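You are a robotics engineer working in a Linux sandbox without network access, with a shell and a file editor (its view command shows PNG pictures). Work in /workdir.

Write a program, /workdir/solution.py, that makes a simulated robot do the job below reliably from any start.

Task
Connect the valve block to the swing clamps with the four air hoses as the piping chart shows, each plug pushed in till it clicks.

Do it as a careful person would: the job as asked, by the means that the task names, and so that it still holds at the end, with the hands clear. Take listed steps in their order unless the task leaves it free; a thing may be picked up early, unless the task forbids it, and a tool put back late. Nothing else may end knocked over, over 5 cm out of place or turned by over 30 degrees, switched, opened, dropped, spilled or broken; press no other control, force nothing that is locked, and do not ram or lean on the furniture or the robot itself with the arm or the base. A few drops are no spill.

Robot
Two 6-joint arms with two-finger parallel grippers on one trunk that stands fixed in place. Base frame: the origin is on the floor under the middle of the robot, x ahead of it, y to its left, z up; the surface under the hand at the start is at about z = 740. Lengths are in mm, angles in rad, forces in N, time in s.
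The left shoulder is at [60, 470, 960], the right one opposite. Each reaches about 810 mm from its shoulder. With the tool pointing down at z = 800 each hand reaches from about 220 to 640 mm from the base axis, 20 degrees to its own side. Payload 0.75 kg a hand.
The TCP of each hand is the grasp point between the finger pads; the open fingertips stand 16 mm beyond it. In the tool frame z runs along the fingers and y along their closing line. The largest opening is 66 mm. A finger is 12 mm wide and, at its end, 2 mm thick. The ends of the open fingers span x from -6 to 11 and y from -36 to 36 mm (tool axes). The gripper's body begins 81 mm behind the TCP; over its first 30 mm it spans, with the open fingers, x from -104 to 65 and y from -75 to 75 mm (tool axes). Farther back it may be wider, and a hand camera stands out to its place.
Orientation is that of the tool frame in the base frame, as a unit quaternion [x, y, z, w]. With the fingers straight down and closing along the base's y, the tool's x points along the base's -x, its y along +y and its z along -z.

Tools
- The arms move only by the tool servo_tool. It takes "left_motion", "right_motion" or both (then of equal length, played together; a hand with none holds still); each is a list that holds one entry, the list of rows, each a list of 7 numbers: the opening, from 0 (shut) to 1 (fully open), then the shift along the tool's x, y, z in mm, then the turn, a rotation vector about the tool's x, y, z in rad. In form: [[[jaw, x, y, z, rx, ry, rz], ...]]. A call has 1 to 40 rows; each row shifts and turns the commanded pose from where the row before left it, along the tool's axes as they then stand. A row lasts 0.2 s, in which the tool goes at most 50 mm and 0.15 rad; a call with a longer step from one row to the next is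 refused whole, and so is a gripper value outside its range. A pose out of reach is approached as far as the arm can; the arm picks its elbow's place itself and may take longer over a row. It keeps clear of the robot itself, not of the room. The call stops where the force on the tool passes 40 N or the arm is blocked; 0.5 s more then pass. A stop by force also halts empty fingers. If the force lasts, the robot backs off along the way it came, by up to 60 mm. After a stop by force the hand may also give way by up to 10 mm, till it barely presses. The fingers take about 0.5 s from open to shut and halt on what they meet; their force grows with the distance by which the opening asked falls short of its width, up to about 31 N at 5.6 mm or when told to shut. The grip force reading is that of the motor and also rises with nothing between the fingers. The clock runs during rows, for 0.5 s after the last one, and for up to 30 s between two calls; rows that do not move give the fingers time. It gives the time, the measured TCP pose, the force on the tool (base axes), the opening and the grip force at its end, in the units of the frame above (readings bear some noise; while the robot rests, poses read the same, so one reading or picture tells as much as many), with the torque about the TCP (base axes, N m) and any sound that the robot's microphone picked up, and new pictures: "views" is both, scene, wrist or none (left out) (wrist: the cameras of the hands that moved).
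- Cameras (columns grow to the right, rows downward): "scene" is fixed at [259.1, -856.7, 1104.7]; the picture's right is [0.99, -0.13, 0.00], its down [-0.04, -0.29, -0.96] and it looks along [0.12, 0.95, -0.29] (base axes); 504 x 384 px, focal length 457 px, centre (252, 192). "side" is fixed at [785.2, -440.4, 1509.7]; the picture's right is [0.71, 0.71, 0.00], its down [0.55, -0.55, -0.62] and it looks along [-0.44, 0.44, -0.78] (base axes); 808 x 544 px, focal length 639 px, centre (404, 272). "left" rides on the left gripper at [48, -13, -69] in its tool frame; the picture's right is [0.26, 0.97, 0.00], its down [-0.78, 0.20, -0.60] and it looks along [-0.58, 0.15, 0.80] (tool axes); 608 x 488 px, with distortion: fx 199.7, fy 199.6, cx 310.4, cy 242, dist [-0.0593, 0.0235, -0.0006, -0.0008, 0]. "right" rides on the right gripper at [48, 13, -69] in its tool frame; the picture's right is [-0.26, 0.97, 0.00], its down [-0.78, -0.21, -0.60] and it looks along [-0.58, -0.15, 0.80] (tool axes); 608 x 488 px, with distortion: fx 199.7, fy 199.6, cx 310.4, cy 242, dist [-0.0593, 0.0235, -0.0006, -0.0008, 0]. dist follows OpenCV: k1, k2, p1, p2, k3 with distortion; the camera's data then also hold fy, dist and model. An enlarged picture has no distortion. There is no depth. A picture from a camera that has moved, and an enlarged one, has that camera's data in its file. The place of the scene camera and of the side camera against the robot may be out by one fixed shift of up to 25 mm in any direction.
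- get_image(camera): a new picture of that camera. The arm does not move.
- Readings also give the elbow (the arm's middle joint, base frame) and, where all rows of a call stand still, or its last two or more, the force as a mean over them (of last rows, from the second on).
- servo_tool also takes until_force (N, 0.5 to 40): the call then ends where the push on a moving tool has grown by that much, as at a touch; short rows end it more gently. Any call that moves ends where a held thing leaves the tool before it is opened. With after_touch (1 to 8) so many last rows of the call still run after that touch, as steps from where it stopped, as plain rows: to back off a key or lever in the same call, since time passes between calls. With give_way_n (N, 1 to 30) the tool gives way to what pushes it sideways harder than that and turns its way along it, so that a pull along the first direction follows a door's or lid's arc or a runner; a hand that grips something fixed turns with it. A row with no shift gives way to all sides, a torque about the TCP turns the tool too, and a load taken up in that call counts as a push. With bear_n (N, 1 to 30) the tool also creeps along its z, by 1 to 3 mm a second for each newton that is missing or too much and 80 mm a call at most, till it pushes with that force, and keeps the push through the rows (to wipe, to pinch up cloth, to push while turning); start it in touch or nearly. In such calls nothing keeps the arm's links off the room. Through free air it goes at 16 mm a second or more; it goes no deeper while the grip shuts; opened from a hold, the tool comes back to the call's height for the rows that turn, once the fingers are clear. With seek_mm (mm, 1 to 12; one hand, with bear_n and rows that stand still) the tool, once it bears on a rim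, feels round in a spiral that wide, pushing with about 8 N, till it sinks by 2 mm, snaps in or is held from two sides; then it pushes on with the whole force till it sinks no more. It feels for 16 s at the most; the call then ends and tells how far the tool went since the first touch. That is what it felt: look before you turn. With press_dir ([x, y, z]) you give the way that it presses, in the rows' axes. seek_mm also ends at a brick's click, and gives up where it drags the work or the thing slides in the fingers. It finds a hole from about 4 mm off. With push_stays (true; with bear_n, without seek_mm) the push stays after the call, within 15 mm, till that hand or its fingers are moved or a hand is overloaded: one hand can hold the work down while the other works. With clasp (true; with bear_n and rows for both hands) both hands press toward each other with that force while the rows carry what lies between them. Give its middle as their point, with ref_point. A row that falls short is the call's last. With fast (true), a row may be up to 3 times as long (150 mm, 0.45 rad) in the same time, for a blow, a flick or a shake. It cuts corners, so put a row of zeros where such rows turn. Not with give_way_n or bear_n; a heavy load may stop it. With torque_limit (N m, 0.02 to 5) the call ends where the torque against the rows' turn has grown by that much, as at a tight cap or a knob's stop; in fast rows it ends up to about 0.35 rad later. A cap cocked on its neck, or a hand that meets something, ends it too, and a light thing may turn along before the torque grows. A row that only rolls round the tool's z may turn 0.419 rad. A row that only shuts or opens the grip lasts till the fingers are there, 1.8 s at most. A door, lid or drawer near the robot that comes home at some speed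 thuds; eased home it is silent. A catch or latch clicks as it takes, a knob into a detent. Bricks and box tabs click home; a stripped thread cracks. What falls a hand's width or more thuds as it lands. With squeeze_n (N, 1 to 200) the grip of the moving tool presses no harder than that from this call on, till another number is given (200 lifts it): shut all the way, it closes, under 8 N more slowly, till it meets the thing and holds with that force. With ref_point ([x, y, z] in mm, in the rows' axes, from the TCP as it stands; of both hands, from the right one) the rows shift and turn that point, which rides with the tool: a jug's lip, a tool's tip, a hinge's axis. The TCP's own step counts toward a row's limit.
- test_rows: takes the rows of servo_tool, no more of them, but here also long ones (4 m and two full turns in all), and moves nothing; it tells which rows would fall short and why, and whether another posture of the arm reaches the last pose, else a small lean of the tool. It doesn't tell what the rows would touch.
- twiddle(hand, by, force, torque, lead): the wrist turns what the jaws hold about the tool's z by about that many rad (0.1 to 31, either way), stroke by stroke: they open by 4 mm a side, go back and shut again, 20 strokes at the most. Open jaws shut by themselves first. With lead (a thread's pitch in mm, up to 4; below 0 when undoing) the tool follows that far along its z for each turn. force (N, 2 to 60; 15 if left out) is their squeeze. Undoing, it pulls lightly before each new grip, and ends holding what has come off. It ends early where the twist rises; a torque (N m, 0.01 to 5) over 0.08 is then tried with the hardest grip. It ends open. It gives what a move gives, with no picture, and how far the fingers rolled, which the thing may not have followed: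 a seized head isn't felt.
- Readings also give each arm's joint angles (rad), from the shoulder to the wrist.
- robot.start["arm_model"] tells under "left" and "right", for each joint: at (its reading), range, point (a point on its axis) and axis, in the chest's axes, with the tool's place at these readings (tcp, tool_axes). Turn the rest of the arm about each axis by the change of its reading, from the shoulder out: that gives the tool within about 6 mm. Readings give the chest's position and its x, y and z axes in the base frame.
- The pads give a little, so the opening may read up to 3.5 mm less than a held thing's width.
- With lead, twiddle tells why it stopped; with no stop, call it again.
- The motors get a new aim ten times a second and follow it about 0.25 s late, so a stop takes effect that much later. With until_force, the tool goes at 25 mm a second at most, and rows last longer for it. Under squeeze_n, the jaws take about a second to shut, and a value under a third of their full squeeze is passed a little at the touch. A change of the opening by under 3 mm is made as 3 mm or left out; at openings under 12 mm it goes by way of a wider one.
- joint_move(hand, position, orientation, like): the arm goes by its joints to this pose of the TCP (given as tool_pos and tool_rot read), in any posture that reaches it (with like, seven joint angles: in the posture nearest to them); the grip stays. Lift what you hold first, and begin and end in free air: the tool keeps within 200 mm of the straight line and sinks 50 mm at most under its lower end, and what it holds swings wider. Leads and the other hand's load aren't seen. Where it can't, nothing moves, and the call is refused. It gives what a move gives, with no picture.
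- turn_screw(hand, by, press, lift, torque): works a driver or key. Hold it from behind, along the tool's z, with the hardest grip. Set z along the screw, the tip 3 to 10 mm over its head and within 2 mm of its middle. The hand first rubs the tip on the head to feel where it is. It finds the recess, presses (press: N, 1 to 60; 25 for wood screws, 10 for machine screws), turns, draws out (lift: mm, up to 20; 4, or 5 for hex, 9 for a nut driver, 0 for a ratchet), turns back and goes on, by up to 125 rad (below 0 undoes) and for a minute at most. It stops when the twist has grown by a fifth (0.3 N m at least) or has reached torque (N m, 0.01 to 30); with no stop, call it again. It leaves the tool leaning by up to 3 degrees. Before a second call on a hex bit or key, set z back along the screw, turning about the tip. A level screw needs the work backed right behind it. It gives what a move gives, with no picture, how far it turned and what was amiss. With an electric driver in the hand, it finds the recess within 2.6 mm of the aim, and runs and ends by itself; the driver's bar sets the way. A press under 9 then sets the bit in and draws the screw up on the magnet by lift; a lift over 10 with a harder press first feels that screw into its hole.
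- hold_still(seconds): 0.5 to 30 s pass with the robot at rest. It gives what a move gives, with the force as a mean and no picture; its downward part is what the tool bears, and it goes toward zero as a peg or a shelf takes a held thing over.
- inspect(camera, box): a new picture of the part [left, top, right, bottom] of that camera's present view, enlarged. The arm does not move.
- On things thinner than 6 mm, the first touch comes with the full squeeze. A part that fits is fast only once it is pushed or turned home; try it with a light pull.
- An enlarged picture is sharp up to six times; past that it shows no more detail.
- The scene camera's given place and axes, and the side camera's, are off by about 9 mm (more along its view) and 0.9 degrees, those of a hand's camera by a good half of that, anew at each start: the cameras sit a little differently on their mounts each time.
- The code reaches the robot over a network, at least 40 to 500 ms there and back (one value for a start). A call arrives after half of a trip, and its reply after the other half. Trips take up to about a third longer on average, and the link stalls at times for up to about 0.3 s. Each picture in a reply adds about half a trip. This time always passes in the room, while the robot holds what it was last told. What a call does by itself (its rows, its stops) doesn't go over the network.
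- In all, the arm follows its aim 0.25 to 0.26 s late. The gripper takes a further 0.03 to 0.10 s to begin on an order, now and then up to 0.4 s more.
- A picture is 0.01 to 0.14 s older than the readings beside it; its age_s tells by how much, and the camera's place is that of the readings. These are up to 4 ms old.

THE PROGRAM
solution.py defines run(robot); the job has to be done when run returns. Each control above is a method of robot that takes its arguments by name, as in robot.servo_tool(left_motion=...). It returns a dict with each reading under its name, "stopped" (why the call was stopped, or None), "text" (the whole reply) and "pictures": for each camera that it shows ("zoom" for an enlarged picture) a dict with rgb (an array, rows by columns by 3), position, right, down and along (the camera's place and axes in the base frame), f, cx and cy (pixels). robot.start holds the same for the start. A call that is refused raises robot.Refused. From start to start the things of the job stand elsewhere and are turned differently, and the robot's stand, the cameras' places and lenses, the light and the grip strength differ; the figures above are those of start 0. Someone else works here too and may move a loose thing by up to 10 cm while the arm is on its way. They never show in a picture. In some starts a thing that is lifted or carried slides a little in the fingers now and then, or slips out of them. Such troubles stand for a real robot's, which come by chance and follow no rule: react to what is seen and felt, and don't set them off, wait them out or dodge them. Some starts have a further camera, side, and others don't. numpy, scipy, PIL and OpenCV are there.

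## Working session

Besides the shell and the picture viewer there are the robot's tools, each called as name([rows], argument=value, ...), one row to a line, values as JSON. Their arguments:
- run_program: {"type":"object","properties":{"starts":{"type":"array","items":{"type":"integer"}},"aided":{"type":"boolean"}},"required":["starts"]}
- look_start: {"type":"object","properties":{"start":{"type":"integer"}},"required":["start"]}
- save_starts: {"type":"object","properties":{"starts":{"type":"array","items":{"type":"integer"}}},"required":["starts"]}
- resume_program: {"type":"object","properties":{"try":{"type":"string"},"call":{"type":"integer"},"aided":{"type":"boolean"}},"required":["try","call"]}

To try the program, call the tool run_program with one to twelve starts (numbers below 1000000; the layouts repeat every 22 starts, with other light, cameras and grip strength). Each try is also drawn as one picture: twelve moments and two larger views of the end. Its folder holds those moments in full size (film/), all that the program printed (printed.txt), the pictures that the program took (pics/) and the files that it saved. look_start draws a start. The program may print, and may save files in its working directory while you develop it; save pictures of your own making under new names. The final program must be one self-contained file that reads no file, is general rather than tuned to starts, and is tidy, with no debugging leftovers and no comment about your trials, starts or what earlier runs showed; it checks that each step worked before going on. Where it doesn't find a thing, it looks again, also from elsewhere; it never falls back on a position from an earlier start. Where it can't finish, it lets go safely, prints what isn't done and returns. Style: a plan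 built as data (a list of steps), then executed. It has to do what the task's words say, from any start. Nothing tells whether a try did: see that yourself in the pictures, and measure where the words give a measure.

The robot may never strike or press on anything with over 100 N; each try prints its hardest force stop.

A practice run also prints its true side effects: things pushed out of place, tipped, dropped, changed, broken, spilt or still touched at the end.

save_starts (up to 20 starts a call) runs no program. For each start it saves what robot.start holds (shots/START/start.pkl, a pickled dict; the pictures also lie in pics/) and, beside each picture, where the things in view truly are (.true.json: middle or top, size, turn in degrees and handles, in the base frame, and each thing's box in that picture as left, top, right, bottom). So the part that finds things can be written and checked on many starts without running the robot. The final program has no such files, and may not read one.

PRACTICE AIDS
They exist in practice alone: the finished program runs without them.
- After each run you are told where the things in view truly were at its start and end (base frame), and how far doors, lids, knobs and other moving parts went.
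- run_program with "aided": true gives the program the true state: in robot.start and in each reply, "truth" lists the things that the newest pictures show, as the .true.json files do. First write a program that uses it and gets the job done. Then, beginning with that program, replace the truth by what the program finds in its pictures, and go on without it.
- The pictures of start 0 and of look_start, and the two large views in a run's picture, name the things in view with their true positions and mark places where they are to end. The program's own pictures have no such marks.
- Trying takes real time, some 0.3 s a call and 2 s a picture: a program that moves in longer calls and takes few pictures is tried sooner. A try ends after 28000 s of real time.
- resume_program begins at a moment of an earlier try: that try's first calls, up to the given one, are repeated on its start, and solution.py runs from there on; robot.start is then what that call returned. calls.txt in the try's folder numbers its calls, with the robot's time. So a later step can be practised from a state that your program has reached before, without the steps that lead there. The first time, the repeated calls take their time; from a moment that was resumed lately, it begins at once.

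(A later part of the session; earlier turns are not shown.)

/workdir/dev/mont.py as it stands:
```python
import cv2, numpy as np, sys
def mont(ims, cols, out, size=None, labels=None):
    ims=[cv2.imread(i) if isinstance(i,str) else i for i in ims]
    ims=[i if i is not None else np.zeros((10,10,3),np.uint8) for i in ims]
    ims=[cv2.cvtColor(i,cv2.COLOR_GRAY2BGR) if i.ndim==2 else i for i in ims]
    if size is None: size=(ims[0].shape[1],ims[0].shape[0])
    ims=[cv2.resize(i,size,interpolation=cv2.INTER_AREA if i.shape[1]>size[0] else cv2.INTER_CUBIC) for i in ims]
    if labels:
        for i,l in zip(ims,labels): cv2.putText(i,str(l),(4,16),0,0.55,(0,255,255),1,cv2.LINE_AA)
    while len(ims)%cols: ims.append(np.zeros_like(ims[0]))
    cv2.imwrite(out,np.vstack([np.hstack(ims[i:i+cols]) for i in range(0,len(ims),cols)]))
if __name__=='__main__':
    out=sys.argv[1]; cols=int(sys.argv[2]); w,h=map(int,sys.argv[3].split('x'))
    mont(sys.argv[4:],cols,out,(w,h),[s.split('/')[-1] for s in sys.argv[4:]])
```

View /workdir/v/a.png

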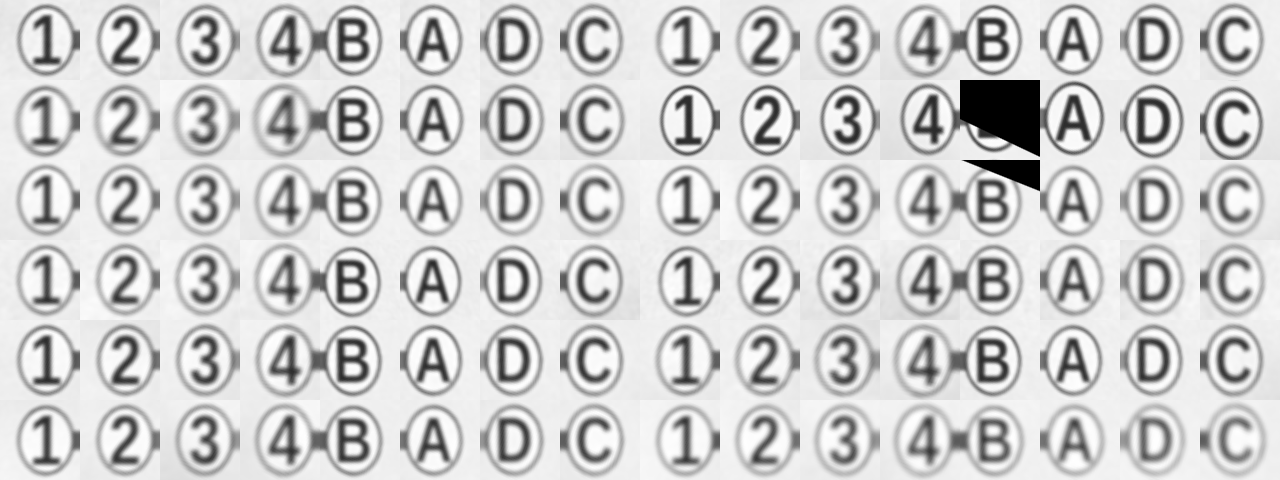

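```bash
cd /workdir; ls; ls dev dev/src; wc -l dev/src/*; cat dev/src/a_head.py
```

```text
dev
pics
runs
shots
solution.py
start0
v
dev:
base.py
cam.py
common.py
data.py
e1.py
e10.py
e11.py
e12.py
e13.py
e2.py
e3.py
e4.py
e5.py
e6.py
e7.py
e8.py
e9.py
fine.py
hand.py
kin.py
kin2.py
last.sh
lib.py
m1.py
m10.py
m11.py
m12.py
m2.py
m3.py
m4.py
m5.py
m6.py
m7.py
m8.py
m9.py
mont.py
mounts.pkl
obs.pkl
offs.pkl
plot.py
shim.py
src
t1.py
t2.py
t3.py
t4.py
t5.py
t6.py
t7.py
vis.py
x1.py

dev/src:
a_head.py
b_vision.py
c_arm.py
  104 dev/src/a_head.py
  281 dev/src/b_vision.py
  156 dev/src/c_arm.py
  541 total
"""Connect a valve block to two swing clamps with four air hoses, as the piping chart shows.

Lengths are in mm and forces in N. A stance is a hand pose as [x, y, z, heading, pitch, roll]:
the point between the fingertips, then three angles in degrees. At heading 0 the camera side of
the hand faces ahead, pitch leans the hand back from the vertical, and roll leans it sideways.
"""
import itertools
from collections import deque, namedtuple

import cv2
import numpy as np
from scipy.optimize import least_squares, linear_sum_assignment
from scipy.spatial.transform import Rotation

X, Y, Z = np.eye(3)

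# The parts
TABLE = 740.0
PORT_HEIGHT = 45.0
PORTS = dict(zip("1234ABCD", (0.0, -40.0, -80.0, -120.0, -232.0, -272.0, -342.0, -382.0)))
VALVE_PORTS, CLAMP_PORTS = "1234", "ABCD"
BORE_RADIUS, COLLAR_RADIUS = 4.2, 8.5
COLOURS = ("red", "yellow", "green", "blue")
HEX_RADIUS, HEX_LENGTH, NIPPLE_LENGTH = 8.08, 24.0, 15.0
LYING = TABLE + 7.0
HOSE_SPAN = 400.0
CHART_BAR, CHART_RING = 4.6, 0.46  # length of a coloured bar and radius of a ring, in row spacings

# The hands
FULL_OPENING = 66.0
FINGERTIP = np.array([2.2, 0.0, 16.0])
JOINT_LOW = np.array([-3.0, -3.0, 0.45, -2.92, 0.2, -2.92])
JOINT_HIGH = np.array([3.0, -0.19, 2.3, 2.92, 2.1, 2.92])
JOINT_STIFFNESS = np.array([70.0, 190.0, 170.0, 80.0, 80.0, 10.0]) * 1000
JOINT_PLAY = np.array([6.0, 12.0, 7.0, 2.0, 2.5, 3.0]) / 1000
JOINT_DOUBT = np.radians([1.0, 1.0, 1.0, 2.5, 2.0, 2.5])


class Setback(Exception):
    """An action did not work out; the step it belongs to may be tried again."""


# ---------------------------------------------------------------- geometry

def norm(v):
    return np.linalg.norm(v, axis=-1)


def unit(v):
    return np.asarray(v, float) / norm(v)[..., None]


def ramp(x, zero, one):
    return np.clip((x - zero) / (one - zero), 0, 1)


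def lattice(*axes):
    return np.stack(np.meshgrid(*axes, indexing="ij"), -1)


def turn(rotvec):
    return Rotation.from_rotvec(rotvec).as_matrix()


def about(axis, angle):
    return turn(np.multiply.outer(angle, axis))


def rotvec_of(rot):
    return Rotation.from_matrix(rot).as_rotvec()


def wrapped(degrees):
    return (degrees + 180) % 360 - 180


def heading_of(direction):
    return np.degrees(np.arctan2(direction[1], direction[0]))


def attitude(stance):
    """The tool's axes in a stance, or in each of several."""
    angles = np.asarray(stance, float)[..., [3, 5, 4]] * [1, 1, -1]
    return Rotation.from_euler("ZXY", angles, degrees=True).as_matrix() * [1, -1, -1]


def stance_of(pos, rot, near_heading):
    heading, roll, pitch = Rotation.from_matrix(rot * [1, -1, -1]).as_euler("ZXY", degrees=True)
    return np.r_[pos, near_heading + wrapped(heading - near_heading), -pitch, roll]


def shifted(stance, shift):
    return stance + np.r_[shift, 0, 0, 0]


def trace(stances, step=40.0):
    """Closely spaced stances along straight lines through the given ones, the first left out."""
    parts = []
    for a, b in zip(stances, stances[1:]):
        count = int(max(norm(b[:3] - a[:3]) / step, norm(b[3:] - a[3:]) / 7.0)) + 1
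        parts.append(np.linspace(a, b, count + 1)[1:])
    return np.vstack(parts)
```

```bash
cd /workdir; cat dev/src/b_vision.py
```

```text
# ---------------------------------------------------------------- pictures

class View:
    """An enlarged picture with its camera's pose; the bare table has brightness 1 in it."""

    def __init__(self, picture, pos, rot, white):
        self.pos, self.rot, self.focal = pos, rot, picture["f"]
        self.centre = np.array([picture["cx"], picture["cy"]]) - 0.5
        self.image = cv2.GaussianBlur(picture["rgb"].astype(np.float32), (0, 0), 0.8) / np.float32(white)
        self.hidden = np.zeros(self.image.shape[:2], np.uint8)

    def project(self, points):
        local = (points - self.pos) @ self.rot
        return local[..., :2] / np.maximum(local[..., 2:], 1e-3) * self.focal + self.centre

    def rays(self, pixels):
        flat = (pixels - self.centre) / self.focal
        return unit(np.concatenate([flat, np.ones_like(flat[..., :1])], -1) @ self.rot.T)

    def hide(self, points):
        """Mark what lies behind the convex body with these corners."""
        corners = np.clip(self.project(points), -2e4, 2e4).astype(np.int32)
        cv2.fillConvexPoly(self.hidden, cv2.convexHull(corners), 1)

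    def shows(self, pixels):
        return sample(1 - self.hidden, pixels) > 0


def sample(image, pixels):
    """The image's values at an array of pixel positions, zero outside it."""
    maps = np.clip(pixels, -1e4, 1e4).astype(np.float32).reshape(len(pixels), -1, 2)
    values = cv2.remap(image, maps[..., 0], maps[..., 1], cv2.INTER_LINEAR)
    return values.reshape(pixels.shape[:-1] + image.shape[2:])


def paints(image):
    """Soft masks: anything from brass to yellow, then each of COLOURS."""
    hue, saturation, value = cv2.split(cv2.cvtColor(image + np.float32(0.03), cv2.COLOR_RGB2HSV))
    painted = ramp(saturation, 0.25, 0.42) * ramp(value, 0.15, 0.25)

    def band(a, b, c, d):
        return ramp(hue, a, b) * ramp(hue, d, c)

    masks = [band(18, 26, 62, 72), ramp(np.abs(hue - 180), 158, 166), band(39, 45, 62, 72),
             band(85, 100, 165, 180), band(195, 205, 240, 255)]
    return (np.dstack(masks) * painted[..., None]).astype(np.float32)


# An outline is an array with a row for each sample of an edge: its point, its tangent, the
# outward direction, the change of colour outward (zeros: any change) and a weight.
BRIGHTER, OFF_BRASS, NONE = (3, 3, 3), (-6, -4, 10), (0, 0, 0)


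def straight_edge(a, b, count, outward=NONE, change=NONE, weight=1.0):
    points = a + np.outer((np.arange(count) + 0.5) / count, b - a)
    return np.c_[points, np.tile([*unit(b - a), *outward, *change, weight], (count, 1))]


def round_edge(x, radius, change=NONE):
    outward = about(X, np.linspace(0, 2 * np.pi, 60, endpoint=False)) @ Y
    return np.c_[x * X + radius * outward, np.cross(X, outward), outward, np.tile([*change, 1], (60, 1))]


def finger_corners(opening, side, length):
    """The corners of a finger's end and of its section so far behind, from the fingertip point."""
    end = np.array([[5, opening / 2 + 1.3, 0], [5, opening / 2, 0], [-5, opening / 2, 0]])
    behind = end[[0, 2]] + length * np.array([[0.24, 0.35, -1], [-0.15, 0, -1]])
    return np.vstack([behind[0], end, behind[1]]) * [1, side, 1]


def finger_outline(opening):
    edges = []
    for side in (-1, 1):
        a, b, c, d, e = finger_corners(opening, side, 14)
        edges += [straight_edge(a, b, 16, X, BRIGHTER), straight_edge(b, c, 2, X, BRIGHTER),
                  straight_edge(c, d, 14, -side * Y, BRIGHTER), straight_edge(d, e, 12, -side * Y, BRIGHTER, 0.5)]
    return np.vstack(edges)


def plug_outline(eye):
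    """The hexagon's edges that face the eye. The origin is its shoulder; x runs to the nipple."""
    corners = HEX_RADIUS * about(X, np.arange(6) * np.pi / 3) @ Y
    facing = unit(corners + np.roll(corners, -1, 0)) @ eye > 7.0
    back, edges = -HEX_LENGTH * X, []
    for k, (a, b) in enumerate(zip(corners, np.roll(corners, -1, 0))):
        if facing[k] and facing[k - 1]:
            edges.append(straight_edge(a + back, a, 20, weight=0.5))
        elif facing[k] or facing[k - 1]:
            edges.append(straight_edge(a + back, a, 20, a, OFF_BRASS))
        if facing[k]:
            edges += [straight_edge(a, b, 6), straight_edge(a + back, b + back, 6)]
    return np.vstack(edges)


Fit = namedtuple("Fit", "pos rot support share")


def fit_outline(view, outline, pos, rot, doubt, reaches, start=None):
    """Shift and turn a part until its outline lies on the picture's edges.

    outline(eye) gives the part's edges, pos and rot its expected pose, doubt the spread of that
    pose in the part's own axes, and reaches how many pixels each round searches across an edge.
    """
    doubt, state = np.asarray(doubt, float), np.zeros(6)
    if start is not None:
        state = np.r_[(start[0] - pos) @ rot, rotvec_of(rot.T @ start[1])] / doubt

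    def pose(s):
        return pos + rot @ (s * doubt)[:3], rot @ turn((s * doubt)[3:])

    def drawn(points, s):
        origin, axes = pose(s)
        return view.project(points @ axes.T + origin)

    for reach in reaches:
        origin, axes = pose(state)
        edges = outline((view.pos - origin) @ axes)
        points, change = edges[:, :3], edges[:, 9:12]
        pixels = drawn(points, state)
        along = unit(drawn(points + 0.1 * edges[:, 3:6], state) - pixels)
        across = along[:, ::-1] * [-1, 1]
        across[((drawn(points + 0.1 * edges[:, 6:9], state) - pixels) * across).sum(1) < 0] *= -1
        offsets = np.arange(-reach - 1, reach + 2)
        patch = lattice(np.arange(-reach - 2, reach + 3), np.arange(-2, 3))
        profile = sample(view.image, pixels[:, None, None] + patch[..., :1] * across[:, None, None]
                         + patch[..., 1:] * along[:, None, None]).mean(2)
        slope = profile[:, 2:] - profile[:, :-2]
        slope = np.where(change.any(1)[:, None], np.einsum("ijk,ik->ij", slope, change), 10 * norm(slope))
        peak = 1 + np.argmax((slope * np.exp(-0.35 * (offsets / reach) ** 2))[:, 1:-1], 1)
        before, top, after = (slope[np.arange(len(peak)), peak + k] for k in (-1, 0, 1))
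        fine = np.clip(0.5 * (before - after) / np.minimum(before - 2 * top + after, -1e-9), -0.5, 0.5)
        found = pixels + (offsets[peak] + fine)[:, None] * across
        weight = edges[:, 12] * view.shows(pixels)
        trust = weight * np.clip(top, 0, 1) * (top >= np.maximum(before, after))

        def misses(s):
            return ((drawn(points, s) - found) * across).sum(1)

        for tightening in (2.0, 2.8, 3.6, 4.4):
            miss, scale = misses(state), max(1.0, reach / tightening)
            slopes = np.stack([(misses(state + 0.01 * e) - miss) / 0.01 for e in np.eye(6)], 1)
            weighted = slopes.T * trust / (scale + miss ** 2 / scale) ** 2
            state = state - np.linalg.solve(weighted @ slopes + np.eye(6), weighted @ miss + state)
    support = trust[np.abs(misses(state)) < 1.5].sum()
    return Fit(*pose(state), support, support / max(weight.sum(), 1.0))


def find_fingers(view, opening):
    """Where the open fingers lie in a view that is given in the hand's own axes."""
    edges = finger_outline(opening)
    across = np.arange(-18, 18.1, 1.2)
    shifts = lattice(across, across, np.arange(-24, 24.1, 1.5)).reshape(-1, 3) @ view.rot.T
    points, outward = shifts[:, None] + edges[::3, :3], edges[::3, 6:9]
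    light = np.minimum(view.image.mean(2), 0.7)
    contrast = sample(light, view.project(points + outward)) - sample(light, view.project(points - outward))
    return fit_outline(view, lambda eye: edges, np.zeros(3), np.eye(3), [8, 8, 8, 0.01, 0.005, 0.01],
                       [6, 4, 4, 3], start=(shifts[np.argmax(contrast.mean(1))], np.eye(3)))


def find_bores(view, low, high, height, step=1.0):
    """Dark bores in bright collars that face the robot, as rows of x, y, z and contrast."""
    points = lattice(np.arange(low[0], high[0], step), np.arange(low[1], high[1], step), [height])[:, :, 0]
    light = np.log(view.image.mean(2) + 0.05)
    pixels = view.project(points)
    sideways, upward = view.project(points + Y) - pixels, view.project(points + Z) - pixels

    def ring(radius, count):
        return np.array([sample(light, pixels + radius * (np.cos(a) * sideways + np.sin(a) * upward))
                         for a in np.arange(count) * 2 * np.pi / count])

    bore, collar = ring(2.2, 6), ring(6.6, 10)
    contrast = (collar.min(0) - bore.max(0)) * view.shows(pixels)
    centring = ((collar.mean(0) - ring(3.2, 8).mean(0)) * (contrast > 0.25)).astype(np.float32)
    peaks = (centring > 0) & (centring == cv2.dilate(centring, np.ones((int(25 / step) | 1,) * 2)))
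    return np.c_[points[peaks], contrast[peaks]]


def name_bores(bores):
    """Tell by their spacing which of the bores is which port."""
    offsets, best, named = np.array(list(PORTS.values())), 0.0, {}
    bores = bores[np.argsort(-bores[:, 1])]
    for a, b in itertools.combinations(bores[:, :2], 2):
        for i, j in itertools.combinations(offsets, 2):
            along = (b - a) / (j - i)
            if 0.8 < along[1] < 1.25 and abs(along[0]) < 0.45:
                gaps = norm((a + np.outer(offsets - i, along))[:, None] - bores[:, :2])
                score = ramp(gaps.min(1), 12, 2).sum() - abs(along[1] - 1)
                if score > best:
                    best = score
                    named = {name: bores[gap.argmin(), :3] for name, gap in zip(PORTS, gaps) if gap.min() < 10}
    return named if len(named) >= 4 else {}


Plug = namedtuple("Plug", "pos heading colour score")


def find_plugs(view, low, high, step=2):
    """Plugs that lie on the table within a rectangle, best first; pos is the hexagon's middle."""
    points = lattice(np.arange(low[0], high[0]), np.arange(low[1], high[1]), [LYING])[:, :, 0]
    pixels = view.project(points)
    masks = paints(sample(view.image, pixels))
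    seeds = np.argwhere(((cv2.blur(masks[..., 0], (11, 11)) > 0.55) & view.shows(pixels))[::step, ::step]) * step
    if not len(seeds):
        return []
    masks = cv2.blur(np.dstack([masks, masks.max(2)]), (2, 2), anchor=(0, 0))
    parts = [lattice([-10, -6, -2, 2, 6, 10], [-5.5, -2, 2, 5.5]), lattice([-8, -4, 0, 4, 8], [-10.5, 10.5]),
             lattice([14.5, 17, 20, 23, 26], [-5, -2, 2, 5]), lattice([-14.5, -17, -19.5], [-2.5, 0, 2.5])]
    best = np.zeros((len(seeds), 3))
    for heading in range(0, 360, 4):
        axes = about(Z, np.radians(heading))[:2, :2]
        body, flanks, nipple, boot = (sample(masks, (seeds[:, None] - 0.5 + part.reshape(-1, 2) @ axes.T)[..., ::-1]).mean(1)
                                      for part in parts)
        score = (body[:, 0] ** 2 * (1 - 0.8 * flanks[:, 0]) * (1 - nipple[:, 0]) * (1 - 0.6 * nipple[:, 5])
                 * boot[:, 1:5].max(1))
        better = score > best[:, 0]
        best[better] = np.c_[score, np.full(len(seeds), heading), boot[:, 1:5].argmax(1)][better]
    plugs = []
    for i in np.argsort(-best[:, 0]):
        pos, (score, heading, colour) = points[tuple(seeds[i])], best[i]
        if score > 0.12 and all(norm(pos - plug.pos) > 13 for plug in plugs):
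            plugs.append(Plug(pos, wrapped(heading), COLOURS[int(colour)], score))
    return plugs


def glyph(ink):
    """A character's ink, cut to its box, scaled to a square and made ready for comparing."""
    x, y, width, height = cv2.boundingRect(ink)
    square = cv2.resize(ink[y:y + height, x:x + width].astype(np.float32), (24, 24), interpolation=cv2.INTER_AREA)
    square = cv2.GaussianBlur(square, (0, 0), 1.5).ravel()
    return unit(square - square.mean() + 1e-6)


def read_labels(crops, names):
    """Share the names out among pictures of ringed characters; None unless the reading is clear."""
    samples = []
    for crop in crops:
        dark = crop < (np.percentile(crop, 3) + np.percentile(crop, 80)) / 2
        dark &= norm(lattice(*[np.linspace(-1, 1, len(crop))] * 2)) < 0.66
        count, labels, stats, _ = cv2.connectedComponentsWithStats(dark.astype(np.uint8))
        if count < 2:
            return None
        samples.append(glyph((labels == 1 + stats[1:, cv2.CC_STAT_AREA].argmax()).astype(np.uint8)))
    printed = [glyph(cv2.putText(np.zeros((120, 120), np.uint8), name, (15, 100), cv2.FONT_HERSHEY_SIMPLEX, 3, 1, 11))
               for name in names]
    likeness = np.array(samples) @ np.array(printed).T
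    ranked = sorted(itertools.permutations(range(4)), key=lambda order: -likeness[range(4), order].sum())
    best, second = (likeness[range(4), order] for order in ranked[:2])
    return [names[i] for i in ranked[0]] if best.min() > 0.4 and best.sum() - second.sum() > 0.2 else None


def read_chart(view, beyond):
    """The chart's rows as (valve port, colour, clamp port), or None. It stands past x = beyond."""
    rays = view.rays(lattice(*map(np.arange, view.hidden.shape))[..., ::-1])
    behind = view.pos[2] + rays[..., 2] / np.maximum(rays[..., 0], 1e-6) * (beyond - view.pos[0]) > TABLE
    bars = []
    for colour, mask in zip(COLOURS, np.moveaxis(paints(view.image)[..., 1:], -1, 0)):
        count, labels, stats, _ = cv2.connectedComponentsWithStats(((mask > 0.5) & behind).astype(np.uint8))
        lines = []
        for label in 1 + np.flatnonzero(stats[1:, cv2.CC_STAT_AREA] > 150):
            pixels = np.argwhere(labels == label)[:, ::-1]
            _, spread, (along, _) = np.linalg.svd(pixels - pixels.mean(0), full_matrices=False)
            if spread[0] > 8 * spread[1] and abs(along[0]) > 0.7:
                run = (pixels - pixels.mean(0)) @ along * np.sign(along[0])
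                lines.append((spread[0], pixels[run < run.min() + 3].mean(0), pixels[run > run.max() - 3].mean(0)))
        if not lines:
            return None
        bars.append((colour, *max(lines, key=lambda line: line[0])[1:]))
    bars.sort(key=lambda bar: bar[1][1] + bar[2][1])
    ends = lattice(np.arange(4.0), [0, CHART_BAR])[..., ::-1]
    warp, _ = cv2.findHomography(ends.reshape(-1, 2), np.array([bar[1:] for bar in bars]).reshape(-1, 2))
    if warp is None:
        return None
    patch = lattice(*[np.linspace(-0.5, 0.5, 80)] * 2)[..., ::-1]
    sides = []
    for side, names in enumerate((VALVE_PORTS, CLAMP_PORTS)):
        centres = ends[:, side] + [CHART_RING * (2 * side - 1), 0]
        sides.append(read_labels([sample(view.image, cv2.perspectiveTransform(patch + centre, warp)).mean(2)
                                  for centre in centres], names))
    return list(zip(sides[0], [bar[0] for bar in bars], sides[1])) if all(sides) else None
```

```bash
cd /workdir; cat dev/src/c_arm.py; cat dev/x1.py; cat dev/shim.py; cat dev/lib.py
```

```text
# ---------------------------------------------------------------- the arms

class Arm:
    """One arm with its hand and camera. Its poses are corrected for the joints' zero errors."""

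    def __init__(self, robot, side):
        self.robot, self.side, self.sign = robot, side, 1 if side == "left" else -1
        model = robot.start["arm_model"][side]
        shoulder, elbow, wrist = np.array(model["point"])[[1, 3, 5]]
        self.shoulder = shoulder + robot.start["chest position"]
        self.upper, self.fore = norm(elbow - shoulder), norm(wrist - elbow)
        self.hand = norm(model["tcp"] - wrist) * Z + FINGERTIP
        self.zero_error, self.lead, self.load = np.zeros(6), np.zeros(6), np.zeros(6)
        self.heading, self.jaw, self.heard = 180.0 * self.sign, FULL_OPENING, ""
        self.take(robot.start)
        self.command = self.read_pose
        self.lens = robot.start["pictures"][side]
        pos, rot = self.read_pose
        self.mount = ((self.lens["position"] - pos) @ rot,
                      turn(rotvec_of(rot.T @ np.c_[self.lens["right"], self.lens["down"], self.lens["along"]])))
        self.white = np.ones(3)

    def joints(self, pos, rot):
        """Swing, dip, elbow bend and the three wrist angles that give a fingertip pose."""
        reach = pos - rot @ self.hand - self.shoulder
        span, swing = norm(reach), np.arctan2(reach[..., 1], reach[..., 0])
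        bend = np.arccos(np.clip((span ** 2 - self.upper ** 2 - self.fore ** 2) / (2 * self.upper * self.fore), -1, 1))
        dip = -np.arcsin(reach[..., 2] / span) - np.arctan2(np.sin(bend), self.upper / self.fore + np.cos(bend))
        wrist = np.swapaxes(about(Z, swing) @ about(Y, dip + bend + np.pi / 2), -1, -2) @ rot
        return np.stack([swing, dip, bend, np.arctan2(wrist[..., 1, 2], wrist[..., 0, 2]),
                         np.arccos(np.clip(wrist[..., 2, 2], -1, 1)), np.arctan2(wrist[..., 2, 1], -wrist[..., 2, 0])], -1)

    def pose(self, joints):
        swing, dip, bend, twist, tilt, spin = np.moveaxis(joints, -1, 0)
        upper = about(Z, swing) @ about(Y, dip + np.pi / 2)
        fore = upper @ about(Y, bend)
        rot = fore @ about(Z, twist) @ about(Y, tilt) @ about(Z, spin)
        return self.shoulder + self.upper * upper[..., 2] + self.fore * fore[..., 2] + rot @ self.hand, rot

    def readings_for(self, path):
        return self.joints(path[:, :3], attitude(path)) - self.zero_error

    def joint_room(self, path):
        """How far, in rad, the joints stay from their limits along a path; below 0 it can't be done."""
        joints = self.readings_for(path)
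        if np.abs(np.diff(joints, axis=0)).max(initial=0) > 0.9:
            return -1.0
        return np.minimum(joints - JOINT_LOW, JOINT_HIGH - joints).min()

    def take(self, reply):
        rot = Rotation.from_quat(reply[self.side + "_tool_rot"]).as_matrix()
        self.read_pose = (reply[self.side + "_tool_pos"] + rot @ FINGERTIP, rot)
        self.reading = self.joints(*self.read_pose)
        self.opening = reply[self.side + "_grip_width"]
        self.locate()

    def locate(self):
        self.pos, self.rot = self.pose(self.reading + self.zero_error)
        self.stance = stance_of(self.pos, self.rot, self.heading)

    def rows_through(self, poses, step):
        """servo_tool rows that take the commanded pose through these fingertip poses."""
        rows, (pos, rot) = [], self.command
        tcp = pos - rot @ FINGERTIP
        for pos, goal in poses:
            shift, rotation = pos - goal @ FINGERTIP - tcp, rotvec_of(rot.T @ goal)
            count = int(max(norm(shift) / step, norm(rotation) / 0.145)) + 1
            for _ in range(count):
                rows.append([self.jaw / FULL_OPENING, *(shift @ rot / count).tolist(), *(rotation / count).tolist()])
                rot = rot @ turn(rotation / count)
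            tcp = tcp + shift
        return rows

    def play(self, rows):
        """Run the rows and rest for a moment. Tells whether they ran to their end."""
        rows, self.heard = rows + [[self.jaw / FULL_OPENING] + [0.0] * 6], ""
        for first in range(0, len(rows), 40):
            reply = self.robot.servo_tool(**{self.side + "_motion": [rows[first:first + 40]]})
            self.take(reply)
            self.heard += str(reply.get("heard") or "")
            if reply["stopped"]:
                self.command, self.lead, self.load = self.read_pose, np.zeros(6), np.zeros(6)
                return False
        return True

    def move(self, *stances, step=40.0, force=NONE, learn=1.0):
        """Go through the stances, allowing for the joints' sag and play, and end pushing with force.

        learn is the share of the remaining error that is put down to sag; 0 where the hand touches.
        """
        path = trace([self.stance, *stances], max(step, 10.0))
        goals = self.readings_for(path)
        slack = np.clip((self.joints(*self.command) - self.reading - self.lead - self.load) / JOINT_PLAY, -1, 1)
        pos, _ = self.pose(goals[-1] + np.vstack([np.zeros(6), 1e-4 * np.eye(6)]))
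        self.load = (pos[1:] - pos[0]) / 1e-4 @ np.asarray(force) / JOINT_STIFFNESS
        commands, moved = [], np.zeros(6)
        for goal, travel in zip(goals, np.diff(goals, axis=0, prepend=[self.reading])):
            share = ramp(np.abs(travel), 0, 1e-3)
            slack, moved = slack + share * (np.sign(travel) - slack), np.maximum(moved, share)
            commands.append(self.pose(goal + self.lead + self.load + slack * JOINT_PLAY))
        rows = self.rows_through(commands, step + 9 * (step > 9))
        self.command, self.heading = commands[-1], path[-1, 3]
        if not self.play(rows):
            return False
        error = goals[-1] - self.reading
        if norm(self.pos - path[-1, :3]) > 45:
            self.command, self.lead = self.read_pose, np.zeros(6)
            return False
        self.lead += learn * moved * np.clip(error, -0.03, 0.03)
        return True

    def go(self, *stances, **options):
        if not self.move(*stances, **options):
            raise Setback(f"the {self.side} arm was stopped on its way")

    def grip(self, opening):
        self.jaw = opening
        self.play([[opening / FULL_OPENING] + [0.0] * 6] * 2)

    def look(self, points):
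        """An enlarged picture of the part of the hand camera's view in which these points lie."""
        pos, rot = self.pos + self.rot @ self.mount[0], self.rot @ self.mount[1]
        local = (np.reshape(points, (-1, 3)) - pos) @ rot
        flat = local[:, :2] / np.maximum(local[:, 2:], 0.4 * norm(local)[:, None])
        radius = norm(flat)[:, None] ** 2
        flat = flat * (1 + radius * np.polyval(self.lens["dist"][1::-1], np.minimum(radius, 2.5)))
        size = np.array(self.lens["rgb"].shape[1::-1])
        pixels = np.clip(flat * self.lens["f"] + [self.lens["cx"], self.lens["cy"]], 0, size)
        half = size / 2 * max(1 / 6, *np.ptp(pixels, axis=0) / size)
        middle = np.clip((pixels.min(0) + pixels.max(0)) / 2, half, size - half)
        reply = self.robot.inspect(camera=self.side, box=np.r_[middle - half, middle + half].round().astype(int).tolist())
        view = View(reply["pictures"]["zoom"], pos, rot, self.white)
        for side in (-1, 1):
            corners = finger_corners(self.opening - 0.6, side, 40) + 0.3 * unit([1, 0, 1])
            view.hide(np.vstack([corners, corners[0] - 20 * X]) @ self.rot.T + self.pos)
        return view

    def calibrate_camera(self):
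        """Measure the table's colour and the camera's place from a picture of the open fingers."""
        self.white = np.ones(3)
        view = self.look(self.pos + lattice([-25, 50], [-55, 55], [0]).reshape(-1, 3) @ self.rot.T)
        lit = view.image.reshape(-1, 3)
        self.white = np.median(lit[lit.mean(1) > 0.6 * np.percentile(lit.mean(1), 85)], 0)
        view.image /= np.float32(self.white)
        view.hidden[:] = 0
        view.pos, view.rot = self.mount
        fit = find_fingers(view, self.opening)
        if fit.share > 0.7:
            self.mount = ((view.pos - fit.pos) @ fit.rot, fit.rot.T @ view.rot)
        return fit.share


def box_around(centre, half):
    return centre + lattice(*[(-1, 1)] * 3).reshape(-1, 3) * half


PORT_VIEWS = [(-90, 30, 70, 0, 35, 0), (-120, -20, 80, 45, 35, -20), (-130, 70, 80, 30, 25, -20), (-200, 80, 170, 10, 55, -10),
              (-110, 40, 130, 20, 35, 15), (-130, 100, 80, -10, 40, -20)]
def adjust(arms, sightings, origin):
    def misses(x):
        out=[x[:12]/np.tile(JOINT_DOUBT,2), [(x[14]-TABLE-PORT_HEIGHT)/1.0, x[15]/0.01]]
        for arm,reading,names,rays in sightings:
            pos,rot=arm.pose(reading+x[:12].reshape(2,6)[arms.index(arm)])
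            ports=x[12:15]+np.outer([PORTS[n] for n in names],about(Z,x[15])@Y)
            out+=[np.cross((ports-pos)@rot-arm.mount[0],rays).ravel()/0.7,(pos-arm.pose(reading)[0])/12]
        return np.concatenate(out)
    r=least_squares(misses,np.r_[np.zeros(12),origin,0],loss='soft_l1',x_scale=np.r_[[.01]*12,1,1,1,.01])
    return r
def run(robot):
    arms=[Arm(robot,'left'),Arm(robot,'right')]
    S=lambda *a:np.array(a,float)
    L,R=arms
    for a,y in zip(arms,(200,-320)): a.go(S(360,y,1000,90*a.sign,0,0),S(340,y,950,10*a.sign,25,0)); a.calibrate_camera()
    R.go(S(330,-180,890,-10,45,0)); lo,hi=(390,-420),(600,60); tag('first')
    n=name_bores(find_bores(R.look(lattice([lo[0],hi[0]],[lo[1],hi[1]],[785.])),lo,hi,785.)); print(''.join(n))
    o=np.mean([p-PORTS[k]*Y for k,p in n.items()],0); R.go(S(340,-380,950,-10,25,0))
    sight=[]
    for a in arms:
        mid=o+(-60 if a.sign>0 else -307)*Y
        a.go(S(o[0]-110,mid[1]+50*a.sign,900,10*a.sign,25,0)); tag('fingers'); print(a.side,'fingers',a.calibrate_camera(),a.white)
        for d in PORT_VIEWS:
            st=shifted(np.array(d,float)*[1,a.sign,1,a.sign,1,a.sign],mid); lo,hi=mid[:2]-[50,130],mid[:2]+[50,130]
            room=a.joint_room(trace([a.stance,st]))
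            if room<0: print('skip',d,room); continue
            a.go(st); tag('ports%d'%PORT_VIEWS.index(d)); v=a.look(lattice([lo[0],hi[0]],[lo[1],hi[1]],[785.]))
            n=name_bores(find_bores(v,lo,hi,785.,.5)); print(a.side,d,'room %.2f'%room,''.join(n))
            if n: sight.append((a,a.reading,list(n),unit(np.array(list(n.values()))-v.pos)@a.rot))
        if a.sign<0:
            a.go(S(o[0]-130,o[1]-240,950,-5,70,0)); tag('chart'); a.look(lattice([o[0]+220],[o[1]-480,o[1]+100],[790,1000]))
        a.go(S(max(o[0]-235,240),o[1]+(90 if a.sign>0 else -390),970,10*a.sign,28,0))
    r=adjust(arms,sight,o); print(np.degrees(r.x[:12]),r.x[12:15],np.degrees(r.x[15]),r.cost); o=r.x[12:15]
    for a,z in zip(arms,r.x[:12].reshape(2,6)):
        a.zero_error=z; a.locate(); y=a.pos[1]
        tag('over'); v=a.look(lattice([o[0]-250,o[0]+30],[y-230,y+230],[747.]))
        print(a.side,[(p.colour,p.pos[:2],round(p.score,2)) for p in find_plugs(v,(o[0]-280,y-300),(o[0]+10,y+300))])
    print('done')


# ======== development shim
import pickle, time
np.set_printoptions(precision=1, suppress=True, linewidth=170)
LOG=[]; TAG=['']
def tag(t): TAG[0]=t
_look=Arm.look
def _look2(self,points):
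    rob=self.robot
    class Spy:
        def inspect(s,**k): s.r=rob.inspect(**k); return s.r
    self.robot=spy=Spy()
    try: v=_look(self,points)
    finally: self.robot=rob
    pic=dict(spy.r['pictures']['zoom']); pic['rgb']=cv2.imencode('.png',pic['rgb'])[1]
    v.n=len(LOG)
    LOG.append(dict(tag=TAG[0],side=self.side,pic=pic,pos=v.pos,rot=v.rot,white=self.white,reading=self.reading,zero=self.zero_error.copy(),mount=self.mount,opening=self.opening,hand=(self.pos,self.rot)))
    return v
Arm.look=_look2
_run=run
def run(robot):
    try: _run(robot)
    finally: pickle.dump(LOG,open('log.pkl','wb'))
import sys,glob,pickle,json,time; sys.path.insert(0,'/workdir/dev')
for _f in sorted(glob.glob('/workdir/dev/src/[a-z]_*.py')): exec(compile(open(_f).read(),_f,'exec'))
from mont import mont
np.set_printoptions(precision=2,suppress=True,linewidth=170)
def load(run): return pickle.load(open(glob.glob('/workdir/runs/%s/log.pkl'%run)[0],'rb'))
def view(e):
    pic=dict(e['pic']); pic['rgb']=cv2.imdecode(pic['rgb'],1); v=View(pic,e['pos'],e['rot'],e['white'])
    for side in (-1, 1):
        c=finger_corners(e['opening']-0.6,side,40)+0.3*unit([1,0,1]); v.hide(np.vstack([c,c[0]-20*X])@e['hand'][1].T+e['hand'][0])
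    return v
def show(v,g=150): return np.ascontiguousarray(np.clip(v.image[...,::-1]*g,0,255).astype(np.uint8))
```

```bash
cd /workdir; cat dev/hand.py; echo ------; cat dev/e11.py; echo -----; cat dev/t7.py; cat dev/mont.py; cat dev/last.sh
```

```text
TIP=np.array([2.2,0,16.])
class Hand(Arm):
    def __init__(s,robot,side):
        Arm.__init__(s,robot,side); v=View(robot.start['pictures'][side]); s.full=v
        s.mR=s.R.T@v.R; s.mp=s.R.T@(v.p-s.p); s.white=np.median(v.rgb[60:160,150:450].reshape(-1,3),0); s.n=0
    def view(s,pic): return View(pic,s.R@s.mR,s.p+s.R@s.mp,s.white)
    def look(s):
        d=s.r.get_image(camera=s.side); return s.view(d['pictures'][s.side])
    def zoom(s,P,width):
        v=s.full; v.R=s.R@s.mR; v.p=s.p+s.R@s.mp; c=v.project(P); w=width/np.linalg.norm(P-v.p)*v.f[0]
        w=max(w,101); box=np.clip([c[0]-w/2,c[1]-w*.4,c[0]+w/2,c[1]+w*.4],0,[608,488,608,488])
        d=s.r.inspect(camera=s.side,box=[int(b) for b in box]); v=s.view(d['pictures']['zoom']); keep('zoom',(d['pictures']['zoom'],v.R,v.p,s.white,s.d)); return v
    def save(s,name,v,info):
        s.n+=1; cv2.imwrite('%s_%02d_%s.png'%(s.side,s.n,name),draw_fit(v,info))
    def calibrate(s):
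        v=s.zoom(s.p+s.R@TIP,125); v.R=s.mR; v.p=s.mp
        R,p,info=find_fingers(v,s.w); print('fingers',info['x'],info['score']); s.save('fingers',v,info)
        s.mR=R.T@s.mR; s.mp=R.T@(s.mp-p)
    def settle(s,p,R=None,tol=1.5,n=4,**k):
        for i in range(n):
            e=p-s.p
            if np.linalg.norm(e)<tol: break
            s.go(s.cp+e,R,**k)
def plug_fine(h,P,psi):
    v=h.zoom(P,70); c=find_plugs(v,P[2],P[:2]-40,P[:2]+40,1)[0]; R0=Rz(c['psi'])
    R,p,info=fit_pose(v,plug_edges,R0,c['p']+R0[:,0]*12,[5,5,10,.1,.1,.2],[12,8,6,4,3,3],hidden=finger_mask(v,h.R,h.p,h.w))
    print('plug',c,p,np.degrees(info['x'][3:]),info['score']); h.save('plug',v,info); return R,p
def plug_held(h,Rt,pt,name='held'):
    R0=h.R@Rt; p0=h.p+h.R@pt; v=h.zoom(p0+R0[:,0]*5,40); hid=finger_mask(v,h.R,h.p,h.w); best=None
    for roll in (0,20,40):
        f=fit_pose(v,plug_edges,R0@Rx(roll),p0,[5,3,3,.3,.15,.1],[30,20,12,8,6,4,3,3],hidden=hid)
        if best is None or f[2]['n']>best[2]['n']: best=f
    R,p,info=best; Rt=h.R.T@R; pt=h.R.T@(p-h.p)
    print('held',pt,'axis',Rt[:,0],'theta %.1f'%np.degrees(np.arctan2(Rt[2,0],Rt[0,0])),'roll %.1f'%(np.degrees(np.arcsin(Rt[1,2]))),info['score'],info['n'],info['sd'][:3],np.degrees(info['sd'][3:])); h.save(name,v,info)
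    return Rt,pt,v
def port_fine(h,P,R0=np.eye(3),v=None):
    v=v or h.zoom(P,50); b=find_bores(v,R0,P,18,22); print([(round(s,2),q) for s,q in b]); c=b[0][1]
    R,p,info=fit_pose(v,bore_edges,R0,c,[8,8,8,1e-4,.1,.1],[12,8,5,3,3])
    R,p,info=fit_pose(v,port_edges,R0,c,[8,8,8,1e-4,.1,.1],[5,3,3],start=(R,p))
    print('port',p,np.degrees(info['x'][3:]),info['score'],info['sd'][:3]); h.save('port',v,info); return R,p
------
def run(robot):
    now=robot.start
    robot.start=pickle.load(open('/workdir/shots/0/start.pkl','rb'))
    L=Hand(robot,'left'); L.read(now)
    log=pickle.load(open('/workdir/runs/007_start0/log.pkl','rb'))
    pic,vR,vp,white,d=log[-1][1]
    L.read(d); L.mR=L.R.T@vR; L.mp=L.R.T@(vp-L.p)
    L.cp=np.array([440,96,790.]); L.cR=grasp_R(0,30); L.jaw=0
    pt=np.array([15.82,.23,22.03]); Rt=grasp_R(0,31.4).T
    P=np.array([492.06,98.05,782.78]); Rp=Rz(5.2)@Ry(1.9)
    def measure():
        nonlocal Rt,pt,P,Rp
        Rt,pt,v=plug_held(L,Rt,pt); Rp,P=port_fine(L,P,Rp)
        tip=L.p+L.R@(pt+Rt[:,0]*15); e=Rp.T@(tip-P); a=Rp.T@L.R@Rt[:,0]
        print('TIP rel',e,'axis',np.degrees(a[1:])); return e,a
    F=Fine(L,Kin(robot.start,'left'))
    def rel(): return Rp.T@(L.p+L.R@(pt+Rt[:,0]*15)-P)
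    def to(x,y,z,f=None,**k):
        a=L.R@Rt[:,0]; R=Rot.from_rotvec(np.cross(a,Rp[:,0])).as_matrix()@L.R; T=P+Rp@[x,y,z]
        d=F.to(T-R@(pt+Rt[:,0]*15),R,None if f is None else Rp[:,0]*f,T,step=1.0,**k)
        print('want',np.array([x,y,z]),f,'got',rel(),'f',L.f,'w',L.w,d['stopped'] or '',[(k,d[k]) for k in d if not k.startswith(('left','right','chest','t','stopped','pict'))] or ''); return d
    measure()
    for x in (-10,-8,-6): to(x,0,0)
    measure(); to(-5,0,0); to(-4,0,0)
    n=0
    def snap():
        nonlocal n
        v=L.zoom(P,50); cv2.imwrite('z_%02d.png'%n,cv2.convertScaleAbs(v.rgb[...,::-1],alpha=1.6)); n+=1
    for y,z in ((0,0),(1.5,0),(-1.5,0),(0,1.5),(0,-1.5),(2.5,0),(-2.5,0),(0,2.5),(0,-2.5),(0,0)):
        print('--',y,z)
        to(-5,y,z,learn=.3); to(-3,y,z,learn=.3); to(-1,y,z,learn=.3); to(2,y,z,2,learn=0); to(4,y,z,4,learn=0)
        snap()
        r=rel()
        if n<10: to(-4,r[1],r[2],learn=0)
    for f in (6,9,12,15,18,22,26,30):
        r=rel(); d=to(r[0]+1,r[1],r[2],f,learn=0)
        if f in (12,22,30): snap()
        if d['stopped']: break
    print(d['text'])
    dump()
-----
exec(open('/workdir/dev/lib.py').read())
ims=[]; _rl=read_labels; _g=glyph; G=[]
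def glyph(ink): G.append(_g(ink)); return G[-1]
def read_labels(crops,names):
    G.clear(); ims.extend(np.clip(c/c.max()*255,0,255).astype(np.uint8) for c in crops); r=_rl(crops,names)
    if len(G)==8:
        L=np.array(G[:4])@np.array(G[4:]).T; s=sorted([(L[range(4),o].sum(),L[range(4),o].min()) for o in itertools.permutations(range(4))]); print('  min %.2f lead %.2f'%(s[-1][1],s[-1][0]-s[-2][0]),end='')
    return r
for r in sorted(glob.glob('runs/021_*')):
    e=[e for e in load(r[5:]) if e['tag']=='chart'][0]; v=view(e)
    c=read_chart(v,e['hand'][0][0]+130+70); print(r,c and ' '.join(''.join(x) for x in c))
mont(ims,16,'v/a.png')
import cv2, numpy as np, sys
def mont(ims, cols, out, size=None, labels=None):
    ims=[cv2.imread(i) if isinstance(i,str) else i for i in ims]
    ims=[i if i is not None else np.zeros((10,10,3),np.uint8) for i in ims]
    ims=[cv2.cvtColor(i,cv2.COLOR_GRAY2BGR) if i.ndim==2 else i for i in ims]
    if size is None: size=(ims[0].shape[1],ims[0].shape[0])
    ims=[cv2.resize(i,size,interpolation=cv2.INTER_AREA if i.shape[1]>size[0] else cv2.INTER_CUBIC) for i in ims]
    if labels:
        for i,l in zip(ims,labels): cv2.putText(i,str(l),(4,16),0,0.55,(0,255,255),1,cv2.LINE_AA)
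    while len(ims)%cols: ims.append(np.zeros_like(ims[0]))
    cv2.imwrite(out,np.vstack([np.hstack(ims[i:i+cols]) for i in range(0,len(ims),cols)]))
if __name__=='__main__':
    out=sys.argv[1]; cols=int(sys.argv[2]); w,h=map(int,sys.argv[3].split('x'))
    mont(sys.argv[4:],cols,out,(w,h),[s.split('/')[-1] for s in sys.argv[4:]])
#!/bin/bash
cd /workdir; D=${1:-runs/$(ls runs | tail -1)}; echo $D; cat $D/printed.txt; python3 dev/mont.py v/a.png 3 608x488 $(ls -tr $D/*.png | grep -v film.png | sort | tail -12)
```

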